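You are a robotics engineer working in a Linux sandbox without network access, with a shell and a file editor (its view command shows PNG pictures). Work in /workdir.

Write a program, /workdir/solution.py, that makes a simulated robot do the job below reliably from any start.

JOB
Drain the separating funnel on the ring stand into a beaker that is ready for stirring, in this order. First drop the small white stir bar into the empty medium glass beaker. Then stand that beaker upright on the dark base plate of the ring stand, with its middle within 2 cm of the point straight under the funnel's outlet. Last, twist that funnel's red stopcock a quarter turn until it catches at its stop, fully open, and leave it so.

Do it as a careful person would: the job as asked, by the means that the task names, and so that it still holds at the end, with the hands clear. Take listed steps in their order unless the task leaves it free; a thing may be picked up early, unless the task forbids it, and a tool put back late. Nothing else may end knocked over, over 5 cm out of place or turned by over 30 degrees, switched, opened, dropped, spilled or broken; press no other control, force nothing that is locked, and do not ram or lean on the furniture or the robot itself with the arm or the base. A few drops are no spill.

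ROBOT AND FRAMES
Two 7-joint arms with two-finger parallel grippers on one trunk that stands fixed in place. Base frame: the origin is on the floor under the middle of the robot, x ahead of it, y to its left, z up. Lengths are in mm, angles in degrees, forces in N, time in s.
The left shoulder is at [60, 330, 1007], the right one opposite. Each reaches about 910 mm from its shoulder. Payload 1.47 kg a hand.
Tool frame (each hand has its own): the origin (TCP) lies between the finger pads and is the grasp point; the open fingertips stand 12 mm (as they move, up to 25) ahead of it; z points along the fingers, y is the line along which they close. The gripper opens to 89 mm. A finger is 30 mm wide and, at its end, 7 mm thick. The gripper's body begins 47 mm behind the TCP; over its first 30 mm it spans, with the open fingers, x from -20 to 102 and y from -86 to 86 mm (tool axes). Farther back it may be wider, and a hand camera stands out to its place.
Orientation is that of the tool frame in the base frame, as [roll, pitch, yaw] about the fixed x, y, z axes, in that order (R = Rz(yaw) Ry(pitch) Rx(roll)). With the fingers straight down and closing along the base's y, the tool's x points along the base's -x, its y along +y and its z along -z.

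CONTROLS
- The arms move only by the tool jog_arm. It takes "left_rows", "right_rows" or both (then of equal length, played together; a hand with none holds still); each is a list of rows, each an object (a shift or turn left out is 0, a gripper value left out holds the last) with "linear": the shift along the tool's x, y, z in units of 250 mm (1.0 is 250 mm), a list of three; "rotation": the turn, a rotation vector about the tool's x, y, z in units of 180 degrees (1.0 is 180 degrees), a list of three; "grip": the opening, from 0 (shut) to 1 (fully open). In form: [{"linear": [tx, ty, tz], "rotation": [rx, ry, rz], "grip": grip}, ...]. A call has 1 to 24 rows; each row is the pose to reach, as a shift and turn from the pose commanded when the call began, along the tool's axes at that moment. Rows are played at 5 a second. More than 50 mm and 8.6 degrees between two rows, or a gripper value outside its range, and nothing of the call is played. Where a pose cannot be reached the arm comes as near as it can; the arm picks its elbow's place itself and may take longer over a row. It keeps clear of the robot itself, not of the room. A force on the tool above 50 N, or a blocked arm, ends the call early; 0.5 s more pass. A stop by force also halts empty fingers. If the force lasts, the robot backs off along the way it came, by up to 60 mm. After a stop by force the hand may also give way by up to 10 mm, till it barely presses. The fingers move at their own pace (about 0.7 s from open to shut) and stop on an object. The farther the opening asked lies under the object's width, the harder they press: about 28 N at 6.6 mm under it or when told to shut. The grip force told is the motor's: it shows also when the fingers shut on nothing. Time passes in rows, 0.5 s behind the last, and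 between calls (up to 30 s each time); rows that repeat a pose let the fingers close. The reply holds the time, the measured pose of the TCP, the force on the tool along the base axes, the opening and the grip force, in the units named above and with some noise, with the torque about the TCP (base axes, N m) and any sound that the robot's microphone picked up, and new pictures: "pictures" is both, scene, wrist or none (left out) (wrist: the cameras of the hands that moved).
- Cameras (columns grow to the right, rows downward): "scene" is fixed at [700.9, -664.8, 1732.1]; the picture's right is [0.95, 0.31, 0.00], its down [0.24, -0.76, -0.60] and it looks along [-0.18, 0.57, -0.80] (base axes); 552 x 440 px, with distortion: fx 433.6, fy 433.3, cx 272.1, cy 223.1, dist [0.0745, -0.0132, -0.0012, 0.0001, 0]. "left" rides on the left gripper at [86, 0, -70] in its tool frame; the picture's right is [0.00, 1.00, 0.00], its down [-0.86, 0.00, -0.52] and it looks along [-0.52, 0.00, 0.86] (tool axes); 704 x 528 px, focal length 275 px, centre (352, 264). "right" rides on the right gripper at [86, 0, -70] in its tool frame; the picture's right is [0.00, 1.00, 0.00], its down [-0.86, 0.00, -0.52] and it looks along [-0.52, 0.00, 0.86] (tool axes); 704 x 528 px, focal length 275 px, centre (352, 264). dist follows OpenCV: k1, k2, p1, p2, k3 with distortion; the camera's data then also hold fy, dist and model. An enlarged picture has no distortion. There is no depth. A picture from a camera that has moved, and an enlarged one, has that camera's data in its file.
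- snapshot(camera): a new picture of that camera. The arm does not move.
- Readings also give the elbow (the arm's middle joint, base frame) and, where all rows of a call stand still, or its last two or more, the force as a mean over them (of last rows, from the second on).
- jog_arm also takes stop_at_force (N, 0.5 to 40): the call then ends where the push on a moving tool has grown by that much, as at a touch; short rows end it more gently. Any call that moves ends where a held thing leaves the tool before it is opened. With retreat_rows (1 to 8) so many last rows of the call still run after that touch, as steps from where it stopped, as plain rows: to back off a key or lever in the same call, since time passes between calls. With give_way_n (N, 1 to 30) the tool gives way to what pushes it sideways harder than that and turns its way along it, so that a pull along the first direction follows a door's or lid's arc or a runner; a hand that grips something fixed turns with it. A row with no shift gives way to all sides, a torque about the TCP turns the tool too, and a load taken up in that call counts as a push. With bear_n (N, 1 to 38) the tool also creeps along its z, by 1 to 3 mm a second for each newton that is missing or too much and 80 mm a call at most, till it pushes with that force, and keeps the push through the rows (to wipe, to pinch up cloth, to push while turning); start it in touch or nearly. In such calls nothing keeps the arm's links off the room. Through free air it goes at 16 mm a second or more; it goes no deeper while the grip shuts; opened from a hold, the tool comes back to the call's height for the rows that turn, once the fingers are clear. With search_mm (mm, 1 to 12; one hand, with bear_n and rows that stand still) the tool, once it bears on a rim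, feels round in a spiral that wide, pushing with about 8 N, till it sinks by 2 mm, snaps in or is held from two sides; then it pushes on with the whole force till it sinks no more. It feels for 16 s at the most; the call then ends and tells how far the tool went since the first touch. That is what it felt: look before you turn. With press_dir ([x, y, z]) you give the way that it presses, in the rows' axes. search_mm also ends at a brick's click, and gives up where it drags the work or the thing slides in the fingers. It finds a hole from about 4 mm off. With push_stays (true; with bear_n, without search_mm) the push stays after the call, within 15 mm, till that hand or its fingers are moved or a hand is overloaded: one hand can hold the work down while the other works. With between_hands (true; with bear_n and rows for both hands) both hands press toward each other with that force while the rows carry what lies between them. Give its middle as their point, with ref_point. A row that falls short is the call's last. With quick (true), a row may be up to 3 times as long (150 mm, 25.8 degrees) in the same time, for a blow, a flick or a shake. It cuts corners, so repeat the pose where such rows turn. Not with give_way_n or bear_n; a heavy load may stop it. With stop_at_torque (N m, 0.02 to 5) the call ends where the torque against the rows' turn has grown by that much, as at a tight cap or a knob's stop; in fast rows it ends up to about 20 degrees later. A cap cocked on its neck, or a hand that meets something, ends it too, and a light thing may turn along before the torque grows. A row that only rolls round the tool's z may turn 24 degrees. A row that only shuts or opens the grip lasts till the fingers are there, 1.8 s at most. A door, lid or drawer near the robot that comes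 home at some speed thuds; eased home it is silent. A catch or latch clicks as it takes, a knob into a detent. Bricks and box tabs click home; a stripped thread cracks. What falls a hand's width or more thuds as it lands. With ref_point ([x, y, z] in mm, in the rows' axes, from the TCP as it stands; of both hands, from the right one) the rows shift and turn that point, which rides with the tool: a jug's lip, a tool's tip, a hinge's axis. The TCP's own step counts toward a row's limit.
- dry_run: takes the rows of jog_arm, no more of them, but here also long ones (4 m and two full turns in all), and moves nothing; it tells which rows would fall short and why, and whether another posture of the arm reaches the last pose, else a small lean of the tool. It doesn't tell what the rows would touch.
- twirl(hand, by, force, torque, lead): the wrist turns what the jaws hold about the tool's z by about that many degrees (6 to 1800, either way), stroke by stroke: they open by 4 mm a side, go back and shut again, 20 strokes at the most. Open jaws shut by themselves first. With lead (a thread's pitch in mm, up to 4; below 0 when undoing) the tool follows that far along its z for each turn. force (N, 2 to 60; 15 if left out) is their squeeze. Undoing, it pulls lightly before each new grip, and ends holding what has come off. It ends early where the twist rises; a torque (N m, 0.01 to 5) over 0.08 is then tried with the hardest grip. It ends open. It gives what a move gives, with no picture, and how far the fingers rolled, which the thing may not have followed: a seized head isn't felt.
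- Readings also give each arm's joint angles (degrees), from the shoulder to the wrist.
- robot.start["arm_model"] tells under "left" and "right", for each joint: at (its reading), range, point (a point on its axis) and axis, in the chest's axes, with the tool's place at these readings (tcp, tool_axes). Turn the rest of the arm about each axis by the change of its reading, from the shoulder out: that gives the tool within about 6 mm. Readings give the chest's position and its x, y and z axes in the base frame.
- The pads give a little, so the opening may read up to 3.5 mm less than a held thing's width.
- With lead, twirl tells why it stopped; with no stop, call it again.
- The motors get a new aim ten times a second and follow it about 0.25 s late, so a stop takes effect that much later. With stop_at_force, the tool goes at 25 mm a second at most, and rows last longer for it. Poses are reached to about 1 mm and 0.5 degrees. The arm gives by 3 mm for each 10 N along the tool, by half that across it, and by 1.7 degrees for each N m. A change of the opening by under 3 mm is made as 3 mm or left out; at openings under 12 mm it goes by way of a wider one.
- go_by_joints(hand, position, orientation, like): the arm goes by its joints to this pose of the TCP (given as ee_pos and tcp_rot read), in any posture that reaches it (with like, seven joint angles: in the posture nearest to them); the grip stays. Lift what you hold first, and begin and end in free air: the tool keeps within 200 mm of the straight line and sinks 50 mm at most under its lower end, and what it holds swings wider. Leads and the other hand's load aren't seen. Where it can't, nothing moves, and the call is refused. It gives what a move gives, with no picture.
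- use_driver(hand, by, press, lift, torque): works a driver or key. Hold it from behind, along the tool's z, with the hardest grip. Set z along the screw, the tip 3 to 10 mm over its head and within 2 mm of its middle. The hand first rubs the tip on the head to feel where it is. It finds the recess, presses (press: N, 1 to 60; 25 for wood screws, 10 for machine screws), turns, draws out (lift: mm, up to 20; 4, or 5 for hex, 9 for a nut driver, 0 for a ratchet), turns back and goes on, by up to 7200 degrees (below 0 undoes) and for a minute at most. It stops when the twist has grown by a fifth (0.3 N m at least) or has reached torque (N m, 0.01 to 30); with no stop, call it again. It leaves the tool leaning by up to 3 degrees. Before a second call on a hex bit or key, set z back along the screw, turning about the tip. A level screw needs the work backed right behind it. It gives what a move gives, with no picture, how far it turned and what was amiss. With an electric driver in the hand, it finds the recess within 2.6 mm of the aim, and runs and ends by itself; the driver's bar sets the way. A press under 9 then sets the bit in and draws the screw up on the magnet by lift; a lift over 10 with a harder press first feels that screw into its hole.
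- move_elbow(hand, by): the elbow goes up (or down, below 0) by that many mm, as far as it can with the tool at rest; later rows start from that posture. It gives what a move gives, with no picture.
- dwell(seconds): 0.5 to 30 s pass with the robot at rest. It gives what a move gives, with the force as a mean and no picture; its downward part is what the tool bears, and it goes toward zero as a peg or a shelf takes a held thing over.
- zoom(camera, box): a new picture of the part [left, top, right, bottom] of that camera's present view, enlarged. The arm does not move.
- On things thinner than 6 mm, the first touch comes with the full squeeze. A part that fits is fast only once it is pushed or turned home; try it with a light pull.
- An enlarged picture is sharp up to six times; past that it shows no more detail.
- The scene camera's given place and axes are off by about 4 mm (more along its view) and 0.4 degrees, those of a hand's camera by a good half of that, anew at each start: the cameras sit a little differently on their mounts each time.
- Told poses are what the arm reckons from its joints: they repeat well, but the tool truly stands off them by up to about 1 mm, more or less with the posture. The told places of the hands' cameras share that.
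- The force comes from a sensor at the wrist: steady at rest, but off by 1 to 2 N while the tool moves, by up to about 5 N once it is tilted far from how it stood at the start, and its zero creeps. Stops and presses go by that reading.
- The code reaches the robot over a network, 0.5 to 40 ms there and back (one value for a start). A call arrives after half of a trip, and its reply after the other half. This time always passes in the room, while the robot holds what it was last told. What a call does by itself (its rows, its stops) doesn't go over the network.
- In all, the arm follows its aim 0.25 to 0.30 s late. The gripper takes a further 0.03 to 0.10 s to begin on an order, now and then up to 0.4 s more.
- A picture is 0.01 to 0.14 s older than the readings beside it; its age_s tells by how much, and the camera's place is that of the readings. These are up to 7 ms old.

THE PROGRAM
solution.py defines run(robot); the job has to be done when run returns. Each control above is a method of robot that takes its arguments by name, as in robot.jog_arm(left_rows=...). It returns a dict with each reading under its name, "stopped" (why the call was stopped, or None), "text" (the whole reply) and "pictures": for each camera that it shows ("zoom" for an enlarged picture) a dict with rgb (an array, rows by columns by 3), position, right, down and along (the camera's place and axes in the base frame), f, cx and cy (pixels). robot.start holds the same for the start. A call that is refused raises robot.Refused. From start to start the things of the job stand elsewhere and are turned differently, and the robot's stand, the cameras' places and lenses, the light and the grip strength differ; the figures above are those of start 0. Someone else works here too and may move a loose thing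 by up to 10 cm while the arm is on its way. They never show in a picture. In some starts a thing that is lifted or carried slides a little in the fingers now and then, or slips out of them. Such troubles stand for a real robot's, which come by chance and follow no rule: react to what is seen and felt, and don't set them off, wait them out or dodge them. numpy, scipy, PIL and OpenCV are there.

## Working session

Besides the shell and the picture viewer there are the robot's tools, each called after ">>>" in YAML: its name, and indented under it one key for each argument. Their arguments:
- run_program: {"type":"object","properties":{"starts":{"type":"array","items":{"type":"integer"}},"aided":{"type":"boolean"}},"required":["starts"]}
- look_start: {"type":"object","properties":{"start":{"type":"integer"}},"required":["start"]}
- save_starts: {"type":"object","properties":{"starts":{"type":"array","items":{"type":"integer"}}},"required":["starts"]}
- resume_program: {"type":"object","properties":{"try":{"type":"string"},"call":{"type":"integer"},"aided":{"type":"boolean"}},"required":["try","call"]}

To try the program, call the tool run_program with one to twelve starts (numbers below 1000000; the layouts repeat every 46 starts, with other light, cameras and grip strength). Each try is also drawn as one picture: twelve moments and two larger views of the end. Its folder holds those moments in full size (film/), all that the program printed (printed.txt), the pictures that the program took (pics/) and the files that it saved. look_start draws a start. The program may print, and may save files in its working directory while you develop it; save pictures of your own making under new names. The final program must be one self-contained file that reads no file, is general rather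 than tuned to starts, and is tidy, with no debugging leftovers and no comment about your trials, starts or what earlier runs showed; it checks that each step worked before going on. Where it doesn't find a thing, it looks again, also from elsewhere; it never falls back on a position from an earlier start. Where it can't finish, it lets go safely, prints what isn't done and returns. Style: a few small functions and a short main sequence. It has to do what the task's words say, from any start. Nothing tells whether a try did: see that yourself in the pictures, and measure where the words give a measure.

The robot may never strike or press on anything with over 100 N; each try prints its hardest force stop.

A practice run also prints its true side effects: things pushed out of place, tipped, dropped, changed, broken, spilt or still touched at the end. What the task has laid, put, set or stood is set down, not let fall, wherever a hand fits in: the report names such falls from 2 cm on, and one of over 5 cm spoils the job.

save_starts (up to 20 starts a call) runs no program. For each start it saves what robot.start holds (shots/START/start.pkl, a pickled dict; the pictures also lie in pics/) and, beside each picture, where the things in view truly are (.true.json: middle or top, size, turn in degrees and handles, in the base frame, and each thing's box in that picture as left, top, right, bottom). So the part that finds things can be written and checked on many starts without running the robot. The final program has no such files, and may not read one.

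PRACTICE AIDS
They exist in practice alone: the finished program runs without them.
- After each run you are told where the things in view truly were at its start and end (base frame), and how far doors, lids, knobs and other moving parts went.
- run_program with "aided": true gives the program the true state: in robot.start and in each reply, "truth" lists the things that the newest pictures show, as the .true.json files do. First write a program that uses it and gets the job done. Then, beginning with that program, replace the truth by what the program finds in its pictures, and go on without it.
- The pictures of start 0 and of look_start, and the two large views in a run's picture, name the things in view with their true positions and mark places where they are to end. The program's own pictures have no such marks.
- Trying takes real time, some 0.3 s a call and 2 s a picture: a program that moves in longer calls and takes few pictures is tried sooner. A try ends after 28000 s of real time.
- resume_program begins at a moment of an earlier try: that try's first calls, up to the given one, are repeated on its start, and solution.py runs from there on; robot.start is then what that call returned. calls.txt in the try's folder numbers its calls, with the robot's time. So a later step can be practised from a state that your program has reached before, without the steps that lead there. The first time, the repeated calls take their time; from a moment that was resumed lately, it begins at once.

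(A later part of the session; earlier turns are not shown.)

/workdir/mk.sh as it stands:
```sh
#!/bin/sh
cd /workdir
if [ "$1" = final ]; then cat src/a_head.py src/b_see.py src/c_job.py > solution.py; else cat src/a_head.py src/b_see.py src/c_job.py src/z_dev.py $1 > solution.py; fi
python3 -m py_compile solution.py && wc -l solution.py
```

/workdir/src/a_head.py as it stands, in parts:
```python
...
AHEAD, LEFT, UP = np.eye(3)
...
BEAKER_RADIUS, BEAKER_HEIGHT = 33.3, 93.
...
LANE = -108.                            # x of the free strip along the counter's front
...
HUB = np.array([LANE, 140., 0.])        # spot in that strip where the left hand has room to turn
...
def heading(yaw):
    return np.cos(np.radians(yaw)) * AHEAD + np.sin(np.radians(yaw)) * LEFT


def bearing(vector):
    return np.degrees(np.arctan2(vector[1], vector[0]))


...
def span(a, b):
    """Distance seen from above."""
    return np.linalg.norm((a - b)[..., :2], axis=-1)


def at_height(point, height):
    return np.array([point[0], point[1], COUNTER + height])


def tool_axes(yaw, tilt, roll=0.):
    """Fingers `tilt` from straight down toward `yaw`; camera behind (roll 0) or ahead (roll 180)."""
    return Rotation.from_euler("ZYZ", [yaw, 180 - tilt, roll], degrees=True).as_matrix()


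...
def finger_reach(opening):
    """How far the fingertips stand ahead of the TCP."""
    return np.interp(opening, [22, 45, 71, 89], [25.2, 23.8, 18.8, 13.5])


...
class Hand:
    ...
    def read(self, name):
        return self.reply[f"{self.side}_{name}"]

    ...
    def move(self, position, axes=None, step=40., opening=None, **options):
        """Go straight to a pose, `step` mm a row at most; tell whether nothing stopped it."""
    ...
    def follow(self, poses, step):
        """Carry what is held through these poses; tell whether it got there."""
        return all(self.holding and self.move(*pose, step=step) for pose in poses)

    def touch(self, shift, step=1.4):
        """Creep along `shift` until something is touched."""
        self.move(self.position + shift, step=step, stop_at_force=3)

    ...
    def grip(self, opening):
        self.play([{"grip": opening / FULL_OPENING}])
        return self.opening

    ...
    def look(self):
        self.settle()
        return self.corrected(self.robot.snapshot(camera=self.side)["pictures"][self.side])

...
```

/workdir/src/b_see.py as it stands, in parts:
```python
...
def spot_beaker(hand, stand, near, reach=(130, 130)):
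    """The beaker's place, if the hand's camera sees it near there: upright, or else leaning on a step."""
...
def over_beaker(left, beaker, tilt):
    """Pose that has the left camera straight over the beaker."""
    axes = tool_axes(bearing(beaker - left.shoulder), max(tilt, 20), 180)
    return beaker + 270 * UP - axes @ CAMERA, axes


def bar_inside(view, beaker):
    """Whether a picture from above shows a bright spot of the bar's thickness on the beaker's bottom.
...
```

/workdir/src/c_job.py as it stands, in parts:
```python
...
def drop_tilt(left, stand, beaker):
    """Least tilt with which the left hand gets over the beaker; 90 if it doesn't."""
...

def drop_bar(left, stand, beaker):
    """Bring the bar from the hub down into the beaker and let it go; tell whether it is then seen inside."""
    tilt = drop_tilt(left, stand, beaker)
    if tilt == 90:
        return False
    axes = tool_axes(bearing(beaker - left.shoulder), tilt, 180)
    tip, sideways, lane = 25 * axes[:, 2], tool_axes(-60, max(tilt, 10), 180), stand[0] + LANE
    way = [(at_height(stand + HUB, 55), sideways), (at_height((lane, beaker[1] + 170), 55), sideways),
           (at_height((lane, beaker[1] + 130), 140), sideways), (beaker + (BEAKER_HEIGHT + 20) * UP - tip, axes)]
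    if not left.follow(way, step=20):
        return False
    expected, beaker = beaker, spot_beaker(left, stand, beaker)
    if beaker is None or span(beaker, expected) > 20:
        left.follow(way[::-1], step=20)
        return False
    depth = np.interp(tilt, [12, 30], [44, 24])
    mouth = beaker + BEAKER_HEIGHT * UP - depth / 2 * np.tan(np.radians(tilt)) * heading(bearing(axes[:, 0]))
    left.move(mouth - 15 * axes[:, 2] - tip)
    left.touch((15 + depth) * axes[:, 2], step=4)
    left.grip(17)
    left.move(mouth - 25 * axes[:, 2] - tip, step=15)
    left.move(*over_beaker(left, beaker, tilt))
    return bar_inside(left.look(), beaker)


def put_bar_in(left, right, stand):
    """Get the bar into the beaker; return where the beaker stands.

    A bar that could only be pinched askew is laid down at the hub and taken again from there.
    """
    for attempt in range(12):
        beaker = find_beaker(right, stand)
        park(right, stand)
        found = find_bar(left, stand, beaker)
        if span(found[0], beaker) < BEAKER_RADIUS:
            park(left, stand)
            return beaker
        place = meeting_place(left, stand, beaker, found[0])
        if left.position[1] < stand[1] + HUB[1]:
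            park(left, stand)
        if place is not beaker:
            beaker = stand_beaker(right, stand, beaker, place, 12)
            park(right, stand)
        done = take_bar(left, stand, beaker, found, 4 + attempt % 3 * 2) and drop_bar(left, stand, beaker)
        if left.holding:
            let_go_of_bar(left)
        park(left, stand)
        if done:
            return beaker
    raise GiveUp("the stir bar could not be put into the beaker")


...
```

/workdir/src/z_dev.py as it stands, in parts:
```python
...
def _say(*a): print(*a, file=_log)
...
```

```bash
cd /workdir && python3 ev.py '027*'; grep -h '^BAR' runs/027_*/log.txt | cut -c1-150
```

```text
027_start130 bk 0.54/2.6 bar 0.86/3.3 in 0.82 j4 50 | 
027_start136 bk 0.5/3.5 bar 0.77/3.6 in 0.77 j4 56 | HANDLE-none; askew
027_start137 bk 0.55/5.5 bar 0.91/2.0 in 0.73 j4 48 | HANDLE-none
027_start138 bk 0.59/2.2 bar 0.81/2.3 in 0.84 j4 49 | askew
027_start139 bk 0.6/3.9 bar 0.8/3.3 in 0.7 j4 49 | HANDLE-none
027_start140 bk 0.62/3.3 bar 0.83/2.0 in 0.6 j4 44 | HANDLE-none
027_start141 bk 0.58/3.6 bar 0.85/3.4 in 0.79 j4 49 | HANDLE-none
027_start142 bk 0.64/3.6 bar 0.81/2.9 in 0.74 j4 43 | 
027_start143 bk 0.6/2.4 bar 0.81/0.9 in 0.67 j4 44 | 
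027_start144 bk 0.59/3.0 bar 0.84/2.4 in 0.79 j4 48 | HANDLE-none; #88l touch z=1024.1
027_start145 bk 0.63/1.9 bar 0.8/1.3 in 0.73 j4 46 | HANDLE-none
027_start146 bk 0.57/1.9 bar 0.81/2.1 in 0.64 j4 46 | HANDLE-none; askew
BAR ([630.4, 61.0, 900.0], 9.0) err ([1.4, 3.0], -1) [0.54, 0.88] true [629.0, 58.0, 904.0]
BAR ([631.4, 59.5, 900.0], 9.0) err ([2.4, 1.5], -1) [0.86] true [629.0, 58.0, 904.0]
BAR ([551.3, 173.4, 900.0], 57.0) err ([-1.7, 2.4], -2) [0.88] true [553.0, 171.0, 904.0]
BAR ([551.8, 172.9, 900.0], 57.0) err ([-1.2, 1.9], -2) [0.77] true [553.0, 171.0, 904.0]
BAR ([553.3, 175.4, 900.0], 15.0) err ([-2.7, 2.4], 1) [0.43, 0.4, 0.85] true [556.0, 173.0, 904.0]
BAR ([552.8, 174.4, 900.0], 12.0) err ([-3.2, 1.4], -2) [0.83] true [556.0, 173.0, 904.0]
BAR ([816.0, 179.7, 900.0], 12.0) err ([1.0, 1.7], -2) [0.91] true [815.0, 178.0, 904.0]
BAR ([814.5, 178.7, 900.0], 15.0) err ([-0.5, 0.7], 1) [0.95] true [815.0, 178.0, 904.0]
BAR ([604.8, 46.3, 900.0], 99.0) err ([1.8, -0.7], 1) [0.81] true [603.0, 47.0, 904.0]
BAR ([605.3, 46.8, 900.0], 96.0) err ([2.3, -0.2], -2) [0.88] true [603.0, 47.0, 904.0]
BAR ([625.3, 109.8, 900.0], 81.0) err ([2.3, -0.2], 1) [0.86] true [623.0, 110.0, 904.0]
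BAR ([623.8, 107.8, 900.0], 81.0) err ([0.8, -2.2], 1) [0.91] true [623.0, 110.0, 904.0]
BAR ([627.3, 206.7, 900.0], 135.0) err ([0.3, -2.3], 0) [0.85] true [627.0, 209.0, 904.0]
BAR ([627.3, 205.7, 900.0], 135.0) err ([0.3, -3.3], 0) [0.8] true [627.0, 209.0, 904.0]
BAR ([582.3, 205.9, 900.0], 93.0) err ([-1.7, -1.1], -1) [0.83] true [584.0, 207.0, 904.0]
BAR ([583.3, 208.4, 900.0], 93.0) err ([-0.7, 1.4], -1) [0.9] true [584.0, 207.0, 904.0]
BAR ([716.4, 120.5, 900.0], 27.0) err ([-1.6, 2.5], -1) [0.92] true [718.0, 118.0, 904.0]
BAR ([714.9, 119.5, 900.0], 27.0) err ([-3.1, 1.5], -1) [0.85] true [718.0, 118.0, 904.0]
BAR ([806.4, 176.2, 900.0], 132.0) err ([-2.6, 1.2], 3) [0.87] true [809.0, 175.0, 904.0]
BAR ([809.4, 175.7, 900.0], 129.0) err ([0.4, 0.7], 0) [0.81] true [809.0, 175.0, 904.0]
BAR ([622.0, 184.3, 900.0], 138.0) err ([-0.0, 0.3], 0) [0.85] true [622.0, 184.0, 904.0]
BAR ([622.5, 184.8, 900.0], 138.0) err ([0.5, 0.8], 0) [0.81] true [622.0, 184.0, 904.0]
BAR ([658.4, 77.1, 900.0], 150.0) err ([1.4, -1.9], -3) [0.84] true [657.0, 79.0, 904.0]
BAR ([658.4, 78.1, 900.0], 153.0) err ([1.4, -0.9], 0) [0.87] true [657.0, 79.0, 904.0]
BAR ([615.2, 117.0, 900.0], 42.0) err ([-0.8, -1.0], 1) [0.85] true [616.0, 118.0, 904.0]
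BAR ([616.2, 118.5, 900.0], 42.0) err ([0.2, 0.5], 1) [0.8] true [616.0, 118.0, 904.0]
BAR ([652.0, 366.8, 900.0], 102.0) err ([1.0, 1.8], -2) [0.94] true [651.0, 365.0, 904.0]
BAR ([652.0, 365.3, 900.0], 102.0) err ([1.0, 0.3], -2) [0.94] true [651.0, 365.0, 904.0]
BAR ([679.0, 161.8, 900.0], 90.0) err ([1.0, 1.8], -1) [0.81] true [678.0, 160.0, 904.0]
BAR ([678.0, 160.3, 900.0], 90.0) err ([0.0, 0.3], -1) [0.93] true [678.0, 160.0, 904.0]
```

```bash
cd /workdir && grep -n -A12 -B8 '#88 ' runs/027_start144/log.txt | cut -c1-220; cat runs/027_start144/printed.txt | tail -5; cat ev.py
```

```text
59-  #79 t=104.1 l p=[681.0, 160.5, 971.6] q=[8, 27, 9, 84, -6, 60, 9] F=[-0.1, -0.1, -0.2] w=8.5/28.0  
60-TAKE_BAR True
61-  #80 t=106.3 l p=[681.9, 159.7, 955.3] q=[-11, 25, 25, 94, 11, 47, -55] F=[-0.3, 0.3, -0.1] w=8.5/27.9  
62-  #81 t=108.1 l p=[680.9, 65.5, 954.6] q=[0, 30, 24, 88, 5, 46, -44] F=[0.2, 0.4, 0.0] w=8.5/28.4  
63-  #82 t=110.1 l p=[681.9, 24.8, 1039.6] q=[5, 31, 24, 73, 2, 59, -37] F=[-0.3, 0.5, -0.2] w=8.5/28.0  
64-  #83 t=112.3 l p=[684.5, -99.0, 1036.4] q=[28, 44, 12, 51, -10, 61, 4] F=[0.2, 0.5, 0.2] w=8.5/28.2  
65-BEAKER left [690.1, -105.8, 900.0] err [-0.9, -0.8] [0.54, 0.59] true [691.0, -105.0, 947.0] 0
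66-  #87 t=114.8 l p=[671.3, -92.2, 1030.6] q=[27, 39, 13, 61, -10, 57, 4] F=[0.1, 0.3, -0.1] w=8.5/28.1  
67:  #88 t=116.2 l p=[672.9, -93.8, 1024.1] q=[27, 39, 13, 61, -10, 56, 5] F=[-0.2, 0.3, 1.2] w=8.5/27.9 stopped in row 4 (left hand): TOUCH 
68-  #89 t=117.2 l p=[672.8, -93.7, 1024.0] q=[27, 39, 13, 61, -10, 56, 5] F=[0.0, 0.3, 0.3] w=17.3/0.2  
69-  #90 t=118.3 l p=[668.3, -90.3, 1039.5] q=[27, 38, 13, 61, -10, 58, 4] F=[0.1, 0.3, -0.2] w=17.3/0.2  
70-  #91 t=119.3 l p=[649.0, -77.5, 1070.5] q=[26, 32, 14, 66, -9, 60, 4] F=[0.6, 0.2, -0.1] w=17.3/0.1  
71-SPOT True 0.79 [679.0, -111.0, 908.0]
72-DROP_BAR True
73-  #94 t=121.8 l p=[558.5, -77.3, 1070.0] q=[27, 15, 15, 90, -8, 52, 10] F=[0.4, 0.3, -0.1] w=17.3/0.0  
74-  #95 t=124.8 l p=[560.3, 320.0, 1120.6] q=[5, -3, -4, 98, 0, 75, 1] F=[0.0, -0.1, -0.1] w=22.1/0.0  
75-  #96 t=127.2 r p=[596.8, -103.4, 1091.2] q=[131, 23, -111, 129, -14, 10, -138] F=[0.8, 0.6, 0.4] w=88.7/0.1  
76-BEAKER right [693.6, -104.8, 900.0] err [2.6, 0.2] [0.6, 0.69] true [691.0, -105.0, 947.0] 0
77-  #100 t=130.0 r p=[632.7, -104.4, 1043.5] q=[106, 24, -88, 126, -17, 2, -133] F=[1.0, 0.8, 0.4] w=88.7/0.1  
78-BEAKER right [693.6, -104.8, 900.0] err [2.6, 0.2] [0.62, 0.67] true [691.0, -105.0, 947.0] 0
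79-  #104 t=136.2 r p=[686.0, -105.2, 970.8] q=[76, 32, -62, 119, -16, -7, -130] F=[1.0, 0.4, 0.3] w=88.7/0.1  
"""One line per run: unusual events in a dev log."""
import sys,glob,re,ast
for r in sorted(glob.glob('/workdir/runs/'+sys.argv[1])):
    ev=[];lo={'BEAKER':9,'BAR':9};err={'BEAKER':0,'BAR':0};j4=99;spot=[]
    for l in open(r+'/log.txt'):
        m=re.match(r'  #(\d+) t=\S+ (.) p=(\[.*?\]) q=(\[.*?\]) F=\[.*?\] w=(\S+)/(\S+) (.*)',l)
        if m:
            q=ast.literal_eval(m[4]);p=ast.literal_eval(m[3]);j4=min(j4,q[3]);t=m[7].strip()
            if t and 'TOUCH' not in t and 'torque' not in t: ev.append(f"#{m[1]}{m[2]} {re.sub(r'stopped in row .*?: ','',t)[:70]}")
            elif 'TOUCH' in t and m[2]=='r' and round(p[2]) not in (970,971,972,973,982,983,984,985): ev.append(f'#{m[1]}r touch z={p[2]}')
            elif 'TOUCH' in t and m[2]=='l' and p[2]>945: ev.append(f'#{m[1]}l touch z={p[2]}')
        elif l.startswith(('BEAKER','BAR ')):
            k=l.split()[0]; s=ast.literal_eval(re.search(r'(\[[^\[]*\]) true',l)[1])
            if 'None' in l.split('true')[0]: ev.append(k+'-none')
            else:
                lo[k]=min(lo[k],s[-1]); e=re.search(r'err \(?\[(.*?), (.*?)\]',l); err[k]=max(err[k],round((float(e[1])**2+float(e[2])**2)**.5,1))
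        elif 'False' in l and l.startswith(('TAKE','DROP','TWIST','SPOT')): ev.append(' '.join(l.split()[:3]))
        elif l.startswith('SPOT'): spot.append(l.split()[2])
        elif l.startswith('PLAN') and 'False' in l and 'askew' not in ev[-1:]: ev.append('askew')
        elif l.startswith('HANDLE None'): ev.append('HANDLE-none')
    print(r[14:],f"bk {lo['BEAKER']}/{err['BEAKER']} bar {lo['BAR']}/{err['BAR']} in {','.join(spot)} j4 {j4} |",'; '.join(ev).replace('askew; TAKE_BAR False','askew'))
```

```bash
cd /workdir && grep -n -B1 -A1 'PLAN' runs/027_start144/log.txt | cut -c1-200; sed -n 50,60p runs/027_start144/log.txt | cut -c1-200; ls runs/027_start144/pics | tr '\n' ' '; grep -h 'l p=.*TOUCH' runs/01[2-9]*/log.txt runs/02*/log.txt | awk '{print $6}' | tr -d ']' | awk '$1>945' | sort -n | tr '\n' ' '
```

```text
41-  #61 t=79.1 r p=[559.8, -400.3, 1121.1] q=[150, 23, -158, 130, 0, 33, -167] F=[0.8, 0.6, 0.0] w=88.7/0.0  
42:PLAN [-131.0, 57.0, 0.0] 150.0 yaw -30 tilt 22 open 20 True
43-  #62 t=80.8 l p=[681.4, 190.9, 1130.2] q=[4, 6, 10, 98, -5, 42, 6] F=[0.1, -0.3, 0.3] w=21.8/0.0  
--
49-BAR ([658.4, 78.1, 900.0], 153.0) err ([1.4, -0.9], 0) [0.87] true [657.0, 79.0, 904.0]
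50:PLAN [-131.0, 58.0, 0.0] 153.0 yaw -27 tilt 22 open 20 True
51-  #71 t=90.7 l p=[641.1, 86.5, 971.8] q=[9, 17, 15, 103, -4, 39, -2] F=[0.2, -0.1, 0.0] w=21.8/0.1  
PLAN [-131.0, 58.0, 0.0] 153.0 yaw -27 tilt 22 open 20 True
  #71 t=90.7 l p=[641.1, 86.5, 971.8] q=[9, 17, 15, 103, -4, 39, -2] F=[0.2, -0.1, 0.0] w=21.8/0.1  
  #72 t=92.7 l p=[656.7, 78.9, 941.6] q=[9, 22, 15, 102, -6, 35, -1] F=[0.0, -0.1, 0.2] w=21.8/0.1  
  #73 t=96.0 l p=[656.8, 79.4, 928.7] q=[9, 22, 14, 103, -6, 33, -1] F=[0.3, 0.5, 1.0] w=20.4/0.3 stopped in row 13 (left hand): TOUCH 
  #74 t=97.0 l p=[656.4, 78.6, 929.6] q=[10, 22, 14, 103, -6, 33, -1] F=[0.0, 0.3, 0.1] w=20.1/0.1  
  #75 t=98.2 l p=[656.4, 78.6, 929.7] q=[10, 22, 14, 103, -6, 33, 0] F=[0.0, 0.0, 0.3] w=8.5/28.2  
  #76 t=100.2 l p=[641.6, 86.9, 971.8] q=[8, 17, 15, 104, -4, 38, -2] F=[0.2, 0.2, 0.1] w=8.5/27.9  
  #77 t=101.4 l p=[682.0, 87.0, 971.5] q=[9, 24, 14, 93, -5, 42, -3] F=[-0.2, 0.0, 0.1] w=8.5/27.7  
  #78 t=102.8 l p=[681.1, 159.9, 972.0] q=[1, 19, 15, 99, 0, 40, -13] F=[0.4, 0.0, -0.2] w=8.5/27.3  
  #79 t=104.1 l p=[681.0, 160.5, 971.6] q=[8, 27, 9, 84, -6, 60, 9] F=[-0.1, -0.1, -0.2] w=8.5/28.0  
TAKE_BAR True
000_left.json 000_left.png 000_right.json 000_right.png 000_scene.json 000_scene.png 005_right.json 005_right.png 006_zoom.json 006_zoom.png 009_right.json 009_right.png 010_zoom.json 010_zoom.png 014_right.json 014_right.png 015_zoom.json 015_zoom.png 018_right.json 018_right.png 019_zoom.json 019_zoom.png 023_right.json 023_right.png 024_zoom.json 024_zoom.png 028_right.json 028_right.png 029_zoom.json 029_zoom.png 036_right.json 036_right.png 037_zoom.json 037_zoom.png 044_left.json 044_left.png 045_zoom.json 045_zoom.png 049_right.json 049_right.png 050_zoom.json 050_zoom.png 054_right.json 054_right.png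 055_zoom.json 055_zoom.png 069_right.json 069_right.png 070_zoom.json 070_zoom.png 083_left.json 083_left.png 084_zoom.json 084_zoom.png 103_left.json 103_left.png 104_zoom.json 104_zoom.png 112_left.json 112_left.png 118_right.json 118_right.png 119_zoom.json 119_zoom.png 122_right.json 122_right.png 123_zoom.json 123_zoom.png 136_right.json 136_right.png 137_zoom.json 137_zoom.png 141_right.json 141_right.png 142_zoom.json 142_zoom.png 145_right.json 145_right.png 146_zoom.json 146_zoom.png 150_right.json 150_right.png 151_zoom.json 151_zoom.png 153_right.json 153_right.png 154_zoom.json 154_zoom.png 156_right.json 156_right.png 157_zoom.json 157_zoom.png 168_right.json 168_right.png 169_zoom.json 169_zoom.png 1017.1 1024.1 1024.7 
```

```bash
cd /workdir && python3 -c "
import cv2,numpy as np
r='runs/027_start144/pics/'
a=[cv2.imread(r+f) for f in ('083_left.png','103_left.png','104_zoom.png','112_left.png')]
a=[cv2.resize(x,(704,528)) for x in a]
cv2.imwrite('/tmp/m.png',np.vstack([np.hstack(a[:2]),np.hstack(a[2:])]))"; grep -H 'l p=.*TOUCH' runs/01[2-9]*/log.txt runs/02*/log.txt | awk '{z=$7; gsub(/\]/,"",z); if (z+0>945) print}' | cut -c1-200
```

```text
runs/013_start6/log.txt:  #80 t=103.3 l p=[665.3, -102.7, 1017.1] q=[28, 42, 13, 56, -10, 61, 5] F=[0.0, -1.0, 0.7] w=8.3/20.6 stopped in row 7 (left hand): TOUCH 
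runs/014_start85/log.txt:  #173 t=237.8 l p=[669.4, -106.6, 1024.7] q=[30, 40, 10, 60, -8, 56, 4] F=[0.6, 0.8, 0.2] w=8.0/27.8 stopped in row 4 (left hand): TOUCH 
runs/027_start144/log.txt:  #88 t=116.2 l p=[672.9, -93.8, 1024.1] q=[27, 39, 13, 61, -10, 56, 5] F=[-0.2, 0.3, 1.2] w=8.5/27.9 stopped in row 4 (left hand): TOUCH 
```

View /tmp/m.png

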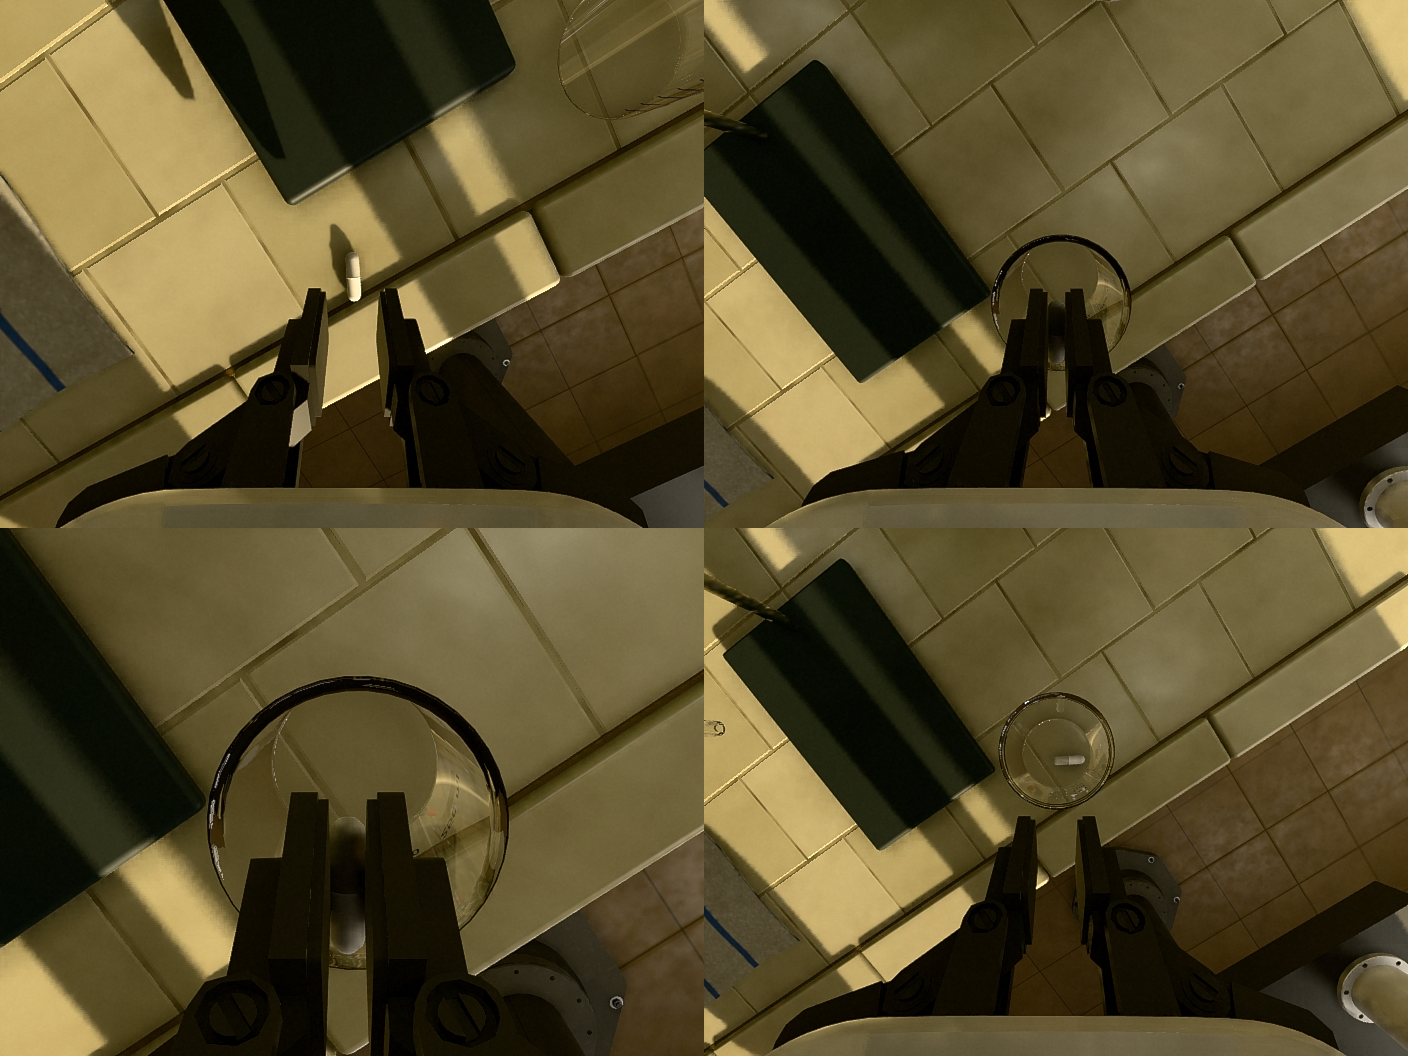

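```bash
cd /workdir && python3 - <<'EOF'
p='src/c_job.py'; s=open(p).read()
old=s[s.index('def drop_bar('):s.index('def put_bar_in(')]
new='''def dip_bar(left, beaker, tilt):
    """Lower the bar into the beaker and draw the fingers out; tell whether it got past the rim and was let go."""
    along, depth = left.axes[:, 2], np.interp(tilt, [12, 30], [44, 24])
    at_rim = beaker + BEAKER_HEIGHT * UP - depth / 4 * along * [1, 1, 0] - finger_reach(0) * along
    left.move(at_rim - 15 * along)
    left.touch((15 + depth) * along, step=4)
    inside = (left.position - at_rim) @ along > 8
    if inside:
        left.grip(17)
    left.move(at_rim - 25 * along, step=15)
    return inside


def drop_bar(left, stand, beaker):
    """Bring the bar from the hub into the beaker; tell whether it is then seen inside."""
    tilt = drop_tilt(left, stand, beaker)
    if tilt == 90:
        return False
    axes = tool_axes(bearing(beaker - left.shoulder), tilt, 180)
    tip, sideways, lane = finger_reach(0) * axes[:, 2], tool_axes(-60, max(tilt, 10), 180), stand[0] + LANE
    way = [(at_height(stand + HUB, 55), sideways), (at_height((lane, beaker[1] + 170), 55), sideways),
           (at_height((lane, beaker[1] + 130), 140), sideways), (beaker + (BEAKER_HEIGHT + 20) * UP - tip, axes)]
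    if not left.follow(way, step=20):
        return False
    expected, beaker = beaker, spot_beaker(left, stand, beaker)
    if beaker is None or span(beaker, expected) > 20 or not dip_bar(left, beaker, tilt):
        left.follow(way[::-1], step=20)
        return False
    left.move(*over_beaker(left, beaker, tilt))
    return bar_inside(left.look(), beaker)


'''
s=s.replace(old,new); open(p,'w').write(s)
EOF
cat > src/x_rim.py <<'EOF'
_dip = dip_bar; _dips = []
def dip_bar(left, beaker, tilt):
    _dips.append(1)
    out = _dip(left, beaker - (18 * heading(bearing(left.axes[:, 0])) if len(_dips) == 1 else 0), tilt)
    _say('DIP', out)
    return out
EOF
./mk.sh src/x_rim.py
```

```text
904 solution.py
```

>>> run_program:
  starts: [144,139]
  aided: true

```text
start 144: the program ran to its end; ended at 248 s after 185 calls; force stops 0; side effects: none; picture: runs/028_start144/film.png
truly, at the start (base frame, mm): magnetic stir bar middle [657.0, 79.0, 904.0], turned -27.0 degrees; medium glass beaker middle [771.0, -144.0, 947.0], turned -88.0 degrees; ring stand base top [790.0, 20.0, 912.0], turned -90.0 degrees; ring stand stopcock middle [784.0, 20.0, 1084.0], turned to 0.0 degrees (shut 0.0, open 90.0)
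truly, at the end (base frame, mm): magnetic stir bar middle [787.0, 22.0, 920.0], turned 150.0 degrees; medium glass beaker middle [788.0, 19.0, 959.0], turned -77.0 degrees; ring stand base top [790.0, 20.0, 912.0], turned -90.0 degrees; ring stand stopcock middle [784.0, 20.0, 1085.0], turned to 90.0 degrees (shut 0.0, open 90.0); separating funnel middle [790.0, 20.0, 1163.0], turned 0.0 degrees; ring stand middle [820.0, 20.0, 1150.0], turned -90.0 degrees; glass cloth middle [802.0, 348.0, 901.0], its own corners [[671.0, 465.0, 903.0], [683.0, 226.0, 901.0], [925.0, 236.0, 902.0], [913.0, 475.0, 901.0]], 100% lying open; dispenser head middle [839.0, -280.0, 1022.0], turned -90.0 degrees; dispenser piston middle [880.0, -280.0, 1166.0], slid to -0.0 (shut 0.0, open 30.0); dye bottle middle [880.0, -280.0, 992.0], turned -90.0 degrees
truly, parts that move: ring stand stopcock turns from 0 (shut) to 90 (open) degrees: 0 at the start, 0 to 90 on the way, 90 at the end; dispenser piston slides from 0 (shut) to 30 (open) mm: -0 at the start, -0 to -0 on the way, -0 at the end

start 139: the program ran to its end; ended at 221 s after 164 calls; force stops 0; side effects: none; picture: runs/028_start139/film.png
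truly, at the start (base frame, mm): magnetic stir bar middle [627.0, 209.0, 904.0], turned 135.0 degrees; medium glass beaker middle [666.0, -152.0, 947.0], turned -60.0 degrees; ring stand base top [690.0, 20.0, 912.0], turned -90.0 degrees; ring stand stopcock middle [684.0, 20.0, 1084.0], turned to 0.0 degrees (shut 0.0, open 90.0); separating funnel middle [690.0, 20.0, 1161.0], turned 0.0 degrees
truly, at the end (base frame, mm): magnetic stir bar middle [681.0, 24.0, 920.0], turned -24.0 degrees; medium glass beaker middle [687.0, 20.0, 959.0], turned -46.0 degrees; ring stand base top [690.0, 20.0, 912.0], turned -90.0 degrees; ring stand stopcock middle [684.0, 20.0, 1085.0], turned to 90.0 degrees (shut 0.0, open 90.0); separating funnel middle [690.0, 20.0, 1163.0], turned 0.0 degrees; ring stand middle [720.0, 20.0, 1150.0], turned -90.0 degrees; glass cloth middle [702.0, 348.0, 901.0], its own corners [[571.0, 465.0, 903.0], [583.0, 226.0, 901.0], [825.0, 236.0, 902.0], [813.0, 475.0, 901.0]], 100% lying open; dispenser head middle [739.0, -280.0, 1022.0], turned -90.0 degrees; dispenser piston middle [780.0, -280.0, 1166.0], slid to -0.0 (shut 0.0, open 30.0); dye bottle middle [780.0, -280.0, 992.0], turned -90.0 degrees
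truly, parts that move: ring stand stopcock turns from 0 (shut) to 90 (open) degrees: 0 at the start, 0 to 90 on the way, 90 at the end; dispenser piston slides from 0 (shut) to 30 (open) mm: -0 at the start, -0 to -0 on the way, -0 at the end
```

```bash
cd /workdir && python3 ev.py '028*'; for r in runs/028_*; do grep -B4 -A12 'DIP False' $r/log.txt | cut -c1-170;  grep -B4 -A3 'DIP True' $r/log.txt | cut -c1-170; echo; done
```

```text
028_start139 bk 0.58/3.7 bar 0.78/3.5 in 0.73 j4 46 | HANDLE-none; #59l touch z=1021.9; DROP_BAR False
028_start144 bk 0.59/3.0 bar 0.83/2.6 in 0.88 j4 47 | #80l touch z=1024.2; DROP_BAR False
BEAKER left [666.2, -154.0, 900.0] err [0.2, -2.0] [0.47, 0.6] true [666.0, -152.0, 947.0] 0
  #58 t=73.0 l p=[637.4, -129.8, 1030.2] q=[31, 37, 12, 64, -8, 56, 4] F=[-0.3, -0.9, -1.2] w=8.6/27.5  
  #59 t=74.4 l p=[639.8, -132.1, 1021.9] q=[31, 38, 12, 64, -9, 55, 4] F=[-0.3, -0.9, -1.5] w=8.6/28.1 stopped in row 5 (left hand): TOUCH 
  #60 t=75.8 l p=[634.3, -127.9, 1039.1] q=[31, 36, 12, 64, -8, 56, 3] F=[-0.2, -0.9, -1.3] w=8.6/27.7  
DIP False
  #61 t=76.9 l p=[654.8, -146.0, 1035.4] q=[33, 46, 11, 49, -10, 62, 4] F=[-0.2, -1.2, -1.3] w=8.6/28.2  
  #62 t=79.3 l p=[581.9, -22.9, 1041.0] q=[12, 15, 22, 95, 7, 51, -32] F=[-0.4, -1.4, -1.4] w=8.6/27.5  
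  #63 t=81.0 l p=[581.7, 16.5, 955.0] q=[8, 15, 22, 109, 12, 37, -41] F=[-0.8, -1.1, -1.5] w=8.6/27.7  
  #64 t=83.4 l p=[581.0, 160.5, 955.5] q=[-4, 6, 18, 118, 23, 42, -62] F=[-0.5, -1.2, -1.5] w=8.6/28.0  
DROP_BAR False
  #65 t=86.2 l p=[581.6, 159.9, 934.2] q=[-4, 7, 18, 120, 24, 39, -63] F=[-0.3, -1.2, -0.9] w=8.6/27.8 stopped in row 11 (left hand): TOUCH 
  #66 t=87.2 l p=[581.6, 159.9, 934.1] q=[-4, 7, 18, 120, 24, 39, -63] F=[-0.3, -1.2, -1.2] w=22.2/0.1  
  #67 t=89.0 l p=[581.4, 160.9, 978.9] q=[-4, 4, 17, 116, 22, 46, -61] F=[-0.8, -1.0, -1.2] w=22.2/0.0  
  #68 t=90.5 l p=[458.8, 160.8, 979.5] q=[-2, -20, 17, 140, 31, 46, -64] F=[-0.2, -1.0, -1.3] w=22.2/0.0  
  #69 t=92.9 l p=[460.4, 321.3, 1118.6] q=[-25, -24, 20, 117, 10, 77, -7] F=[0.0, 0.1, -0.3] w=22.2/0.1  
  #70 t=94.5 r p=[460.6, -239.3, 1120.0] q=[63, -26, -36, 113, -22, 81, -134] F=[0.2, -0.1, -0.2] w=88.9/0.1  
  #71 t=95.6 r p=[518.9, -240.6, 1120.9] q=[66, -13, -46, 103, -16, 78, -142] F=[0.1, 0.0, -0.1] w=88.9/0.0  
  #107 t=143.1 l p=[651.6, -141.2, 1029.4] q=[23, 46, 30, 54, -26, 62, 10] F=[-0.5, -0.9, -1.2] w=8.2/27.2  
  #108 t=146.2 l p=[666.2, -153.3, 987.8] q=[25, 51, 29, 50, -26, 59, 10] F=[-0.4, -0.8, -1.3] w=8.2/28.2  
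  #109 t=147.2 l p=[666.3, -153.2, 987.9] q=[25, 51, 29, 50, -26, 59, 10] F=[-0.8, -0.8, -1.3] w=16.8/0.1  
  #110 t=148.8 l p=[648.8, -139.8, 1039.6] q=[24, 45, 30, 53, -25, 62, 10] F=[-0.5, -0.9, -1.1] w=16.8/0.0  
DIP True
  #111 t=149.9 l p=[627.7, -122.4, 1070.6] q=[20, 37, 32, 61, -22, 63, 10] F=[-0.6, -0.8, -1.5] w=16.8/0.1  
SPOT True 0.73 [663.0, -148.0, 908.0]
DROP_BAR True

BEAKER left [691.1, -105.9, 900.0] err [1.1, -0.9] [0.57, 0.59] true [690.0, -105.0, 947.0] 0
  #79 t=104.8 l p=[660.2, -84.2, 1029.9] q=[26, 35, 13, 68, -9, 54, 5] F=[0.2, 0.2, -0.2] w=8.5/27.6  
  #80 t=106.3 l p=[663.2, -86.5, 1024.2] q=[26, 36, 13, 67, -10, 54, 5] F=[0.1, -0.1, 0.6] w=8.5/28.0 stopped in row 5 (left hand): TOUCH 
  #81 t=107.5 l p=[656.0, -81.7, 1037.9] q=[26, 34, 13, 68, -9, 55, 5] F=[0.1, 0.5, -0.1] w=8.5/27.7  
DIP False
  #82 t=108.7 l p=[684.0, -99.6, 1036.1] q=[28, 44, 12, 52, -10, 61, 4] F=[-0.2, 0.2, 0.0] w=8.5/28.1  
  #83 t=110.8 l p=[681.7, 25.4, 1040.7] q=[6, 31, 24, 73, 2, 59, -37] F=[0.1, 0.2, 0.0] w=8.5/28.0  
  #84 t=112.6 l p=[681.3, 65.2, 955.1] q=[0, 30, 24, 88, 6, 45, -44] F=[0.1, 0.3, 0.1] w=8.5/28.1  
  #85 t=114.5 l p=[681.4, 160.0, 954.6] q=[-10, 25, 24, 94, 10, 47, -55] F=[0.1, 0.4, 0.2] w=8.5/28.1  
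DROP_BAR False
  #86 t=117.5 l p=[681.5, 159.3, 929.9] q=[-10, 27, 24, 96, 10, 44, -56] F=[0.2, 0.5, 0.6] w=8.5/28.0 stopped in row 12 (left hand): TOUCH 
  #87 t=118.5 l p=[681.4, 159.3, 929.8] q=[-10, 27, 24, 96, 10, 44, -56] F=[0.2, 0.5, 0.1] w=22.1/0.1  
  #88 t=120.4 l p=[681.3, 159.4, 975.2] q=[-10, 24, 24, 92, 10, 50, -54] F=[0.2, 0.5, -0.2] w=22.1/0.2  
  #89 t=122.0 l p=[558.9, 159.6, 979.7] q=[-14, 0, 27, 121, 24, 45, -62] F=[0.0, 0.4, -0.1] w=22.1/0.0  
  #90 t=124.4 l p=[560.8, 320.7, 1119.3] q=[-23, -4, 23, 98, 2, 75, 0] F=[0.1, 0.1, 0.1] w=22.1/0.0  
  #91 t=126.1 r p=[559.1, -240.0, 1120.6] q=[148, 2, -137, 96, -3, 76, -153] F=[0.4, -0.3, 0.1] w=88.7/0.0  
  #92 t=127.3 r p=[619.9, -240.5, 1118.7] q=[152, -15, -133, 80, -17, 81, -146] F=[0.3, -0.2, 0.0] w=88.7/0.0  
  #128 t=174.2 l p=[673.8, -94.1, 1029.7] q=[16, 43, 34, 60, -27, 59, 12] F=[0.1, 0.2, 0.0] w=8.2/28.2  
  #129 t=177.4 l p=[689.4, -104.2, 987.3] q=[18, 48, 32, 57, -29, 56, 12] F=[-0.2, 0.4, 0.2] w=8.2/27.7  
  #130 t=178.4 l p=[689.4, -104.3, 988.4] q=[18, 48, 32, 57, -28, 56, 12] F=[-0.2, 0.1, 0.1] w=16.7/0.0  
  #131 t=180.0 l p=[669.1, -91.9, 1037.7] q=[16, 41, 34, 61, -26, 60, 12] F=[-0.2, 0.3, -0.1] w=16.7/0.1  
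DIP True
  #132 t=181.2 l p=[648.2, -76.4, 1071.4] q=[13, 35, 35, 65, -24, 62, 11] F=[-0.2, 0.3, -0.3] w=16.7/0.0  
SPOT True 0.88 [690.0, -103.0, 908.0]
DROP_BAR True
```

```bash
cd /workdir && ./mk.sh final && rm -rf src_v4 && cp -r src src_v4 && (python3 -m pyflakes solution.py 2>&1 | head); awk 'length>120{print FILENAME": "FNR": "length}' solution.py; grep -n -i -E 'truth|pickle|open\(|trial|start [0-9]|debug|_say|TODO' solution.py; md5sum solution.py
```

```text
836 solution.py
python3.13: No module named pyflakes
solution.py: 658: 122
02808f725140ed80444c4a1543ef95da  solution.py
```

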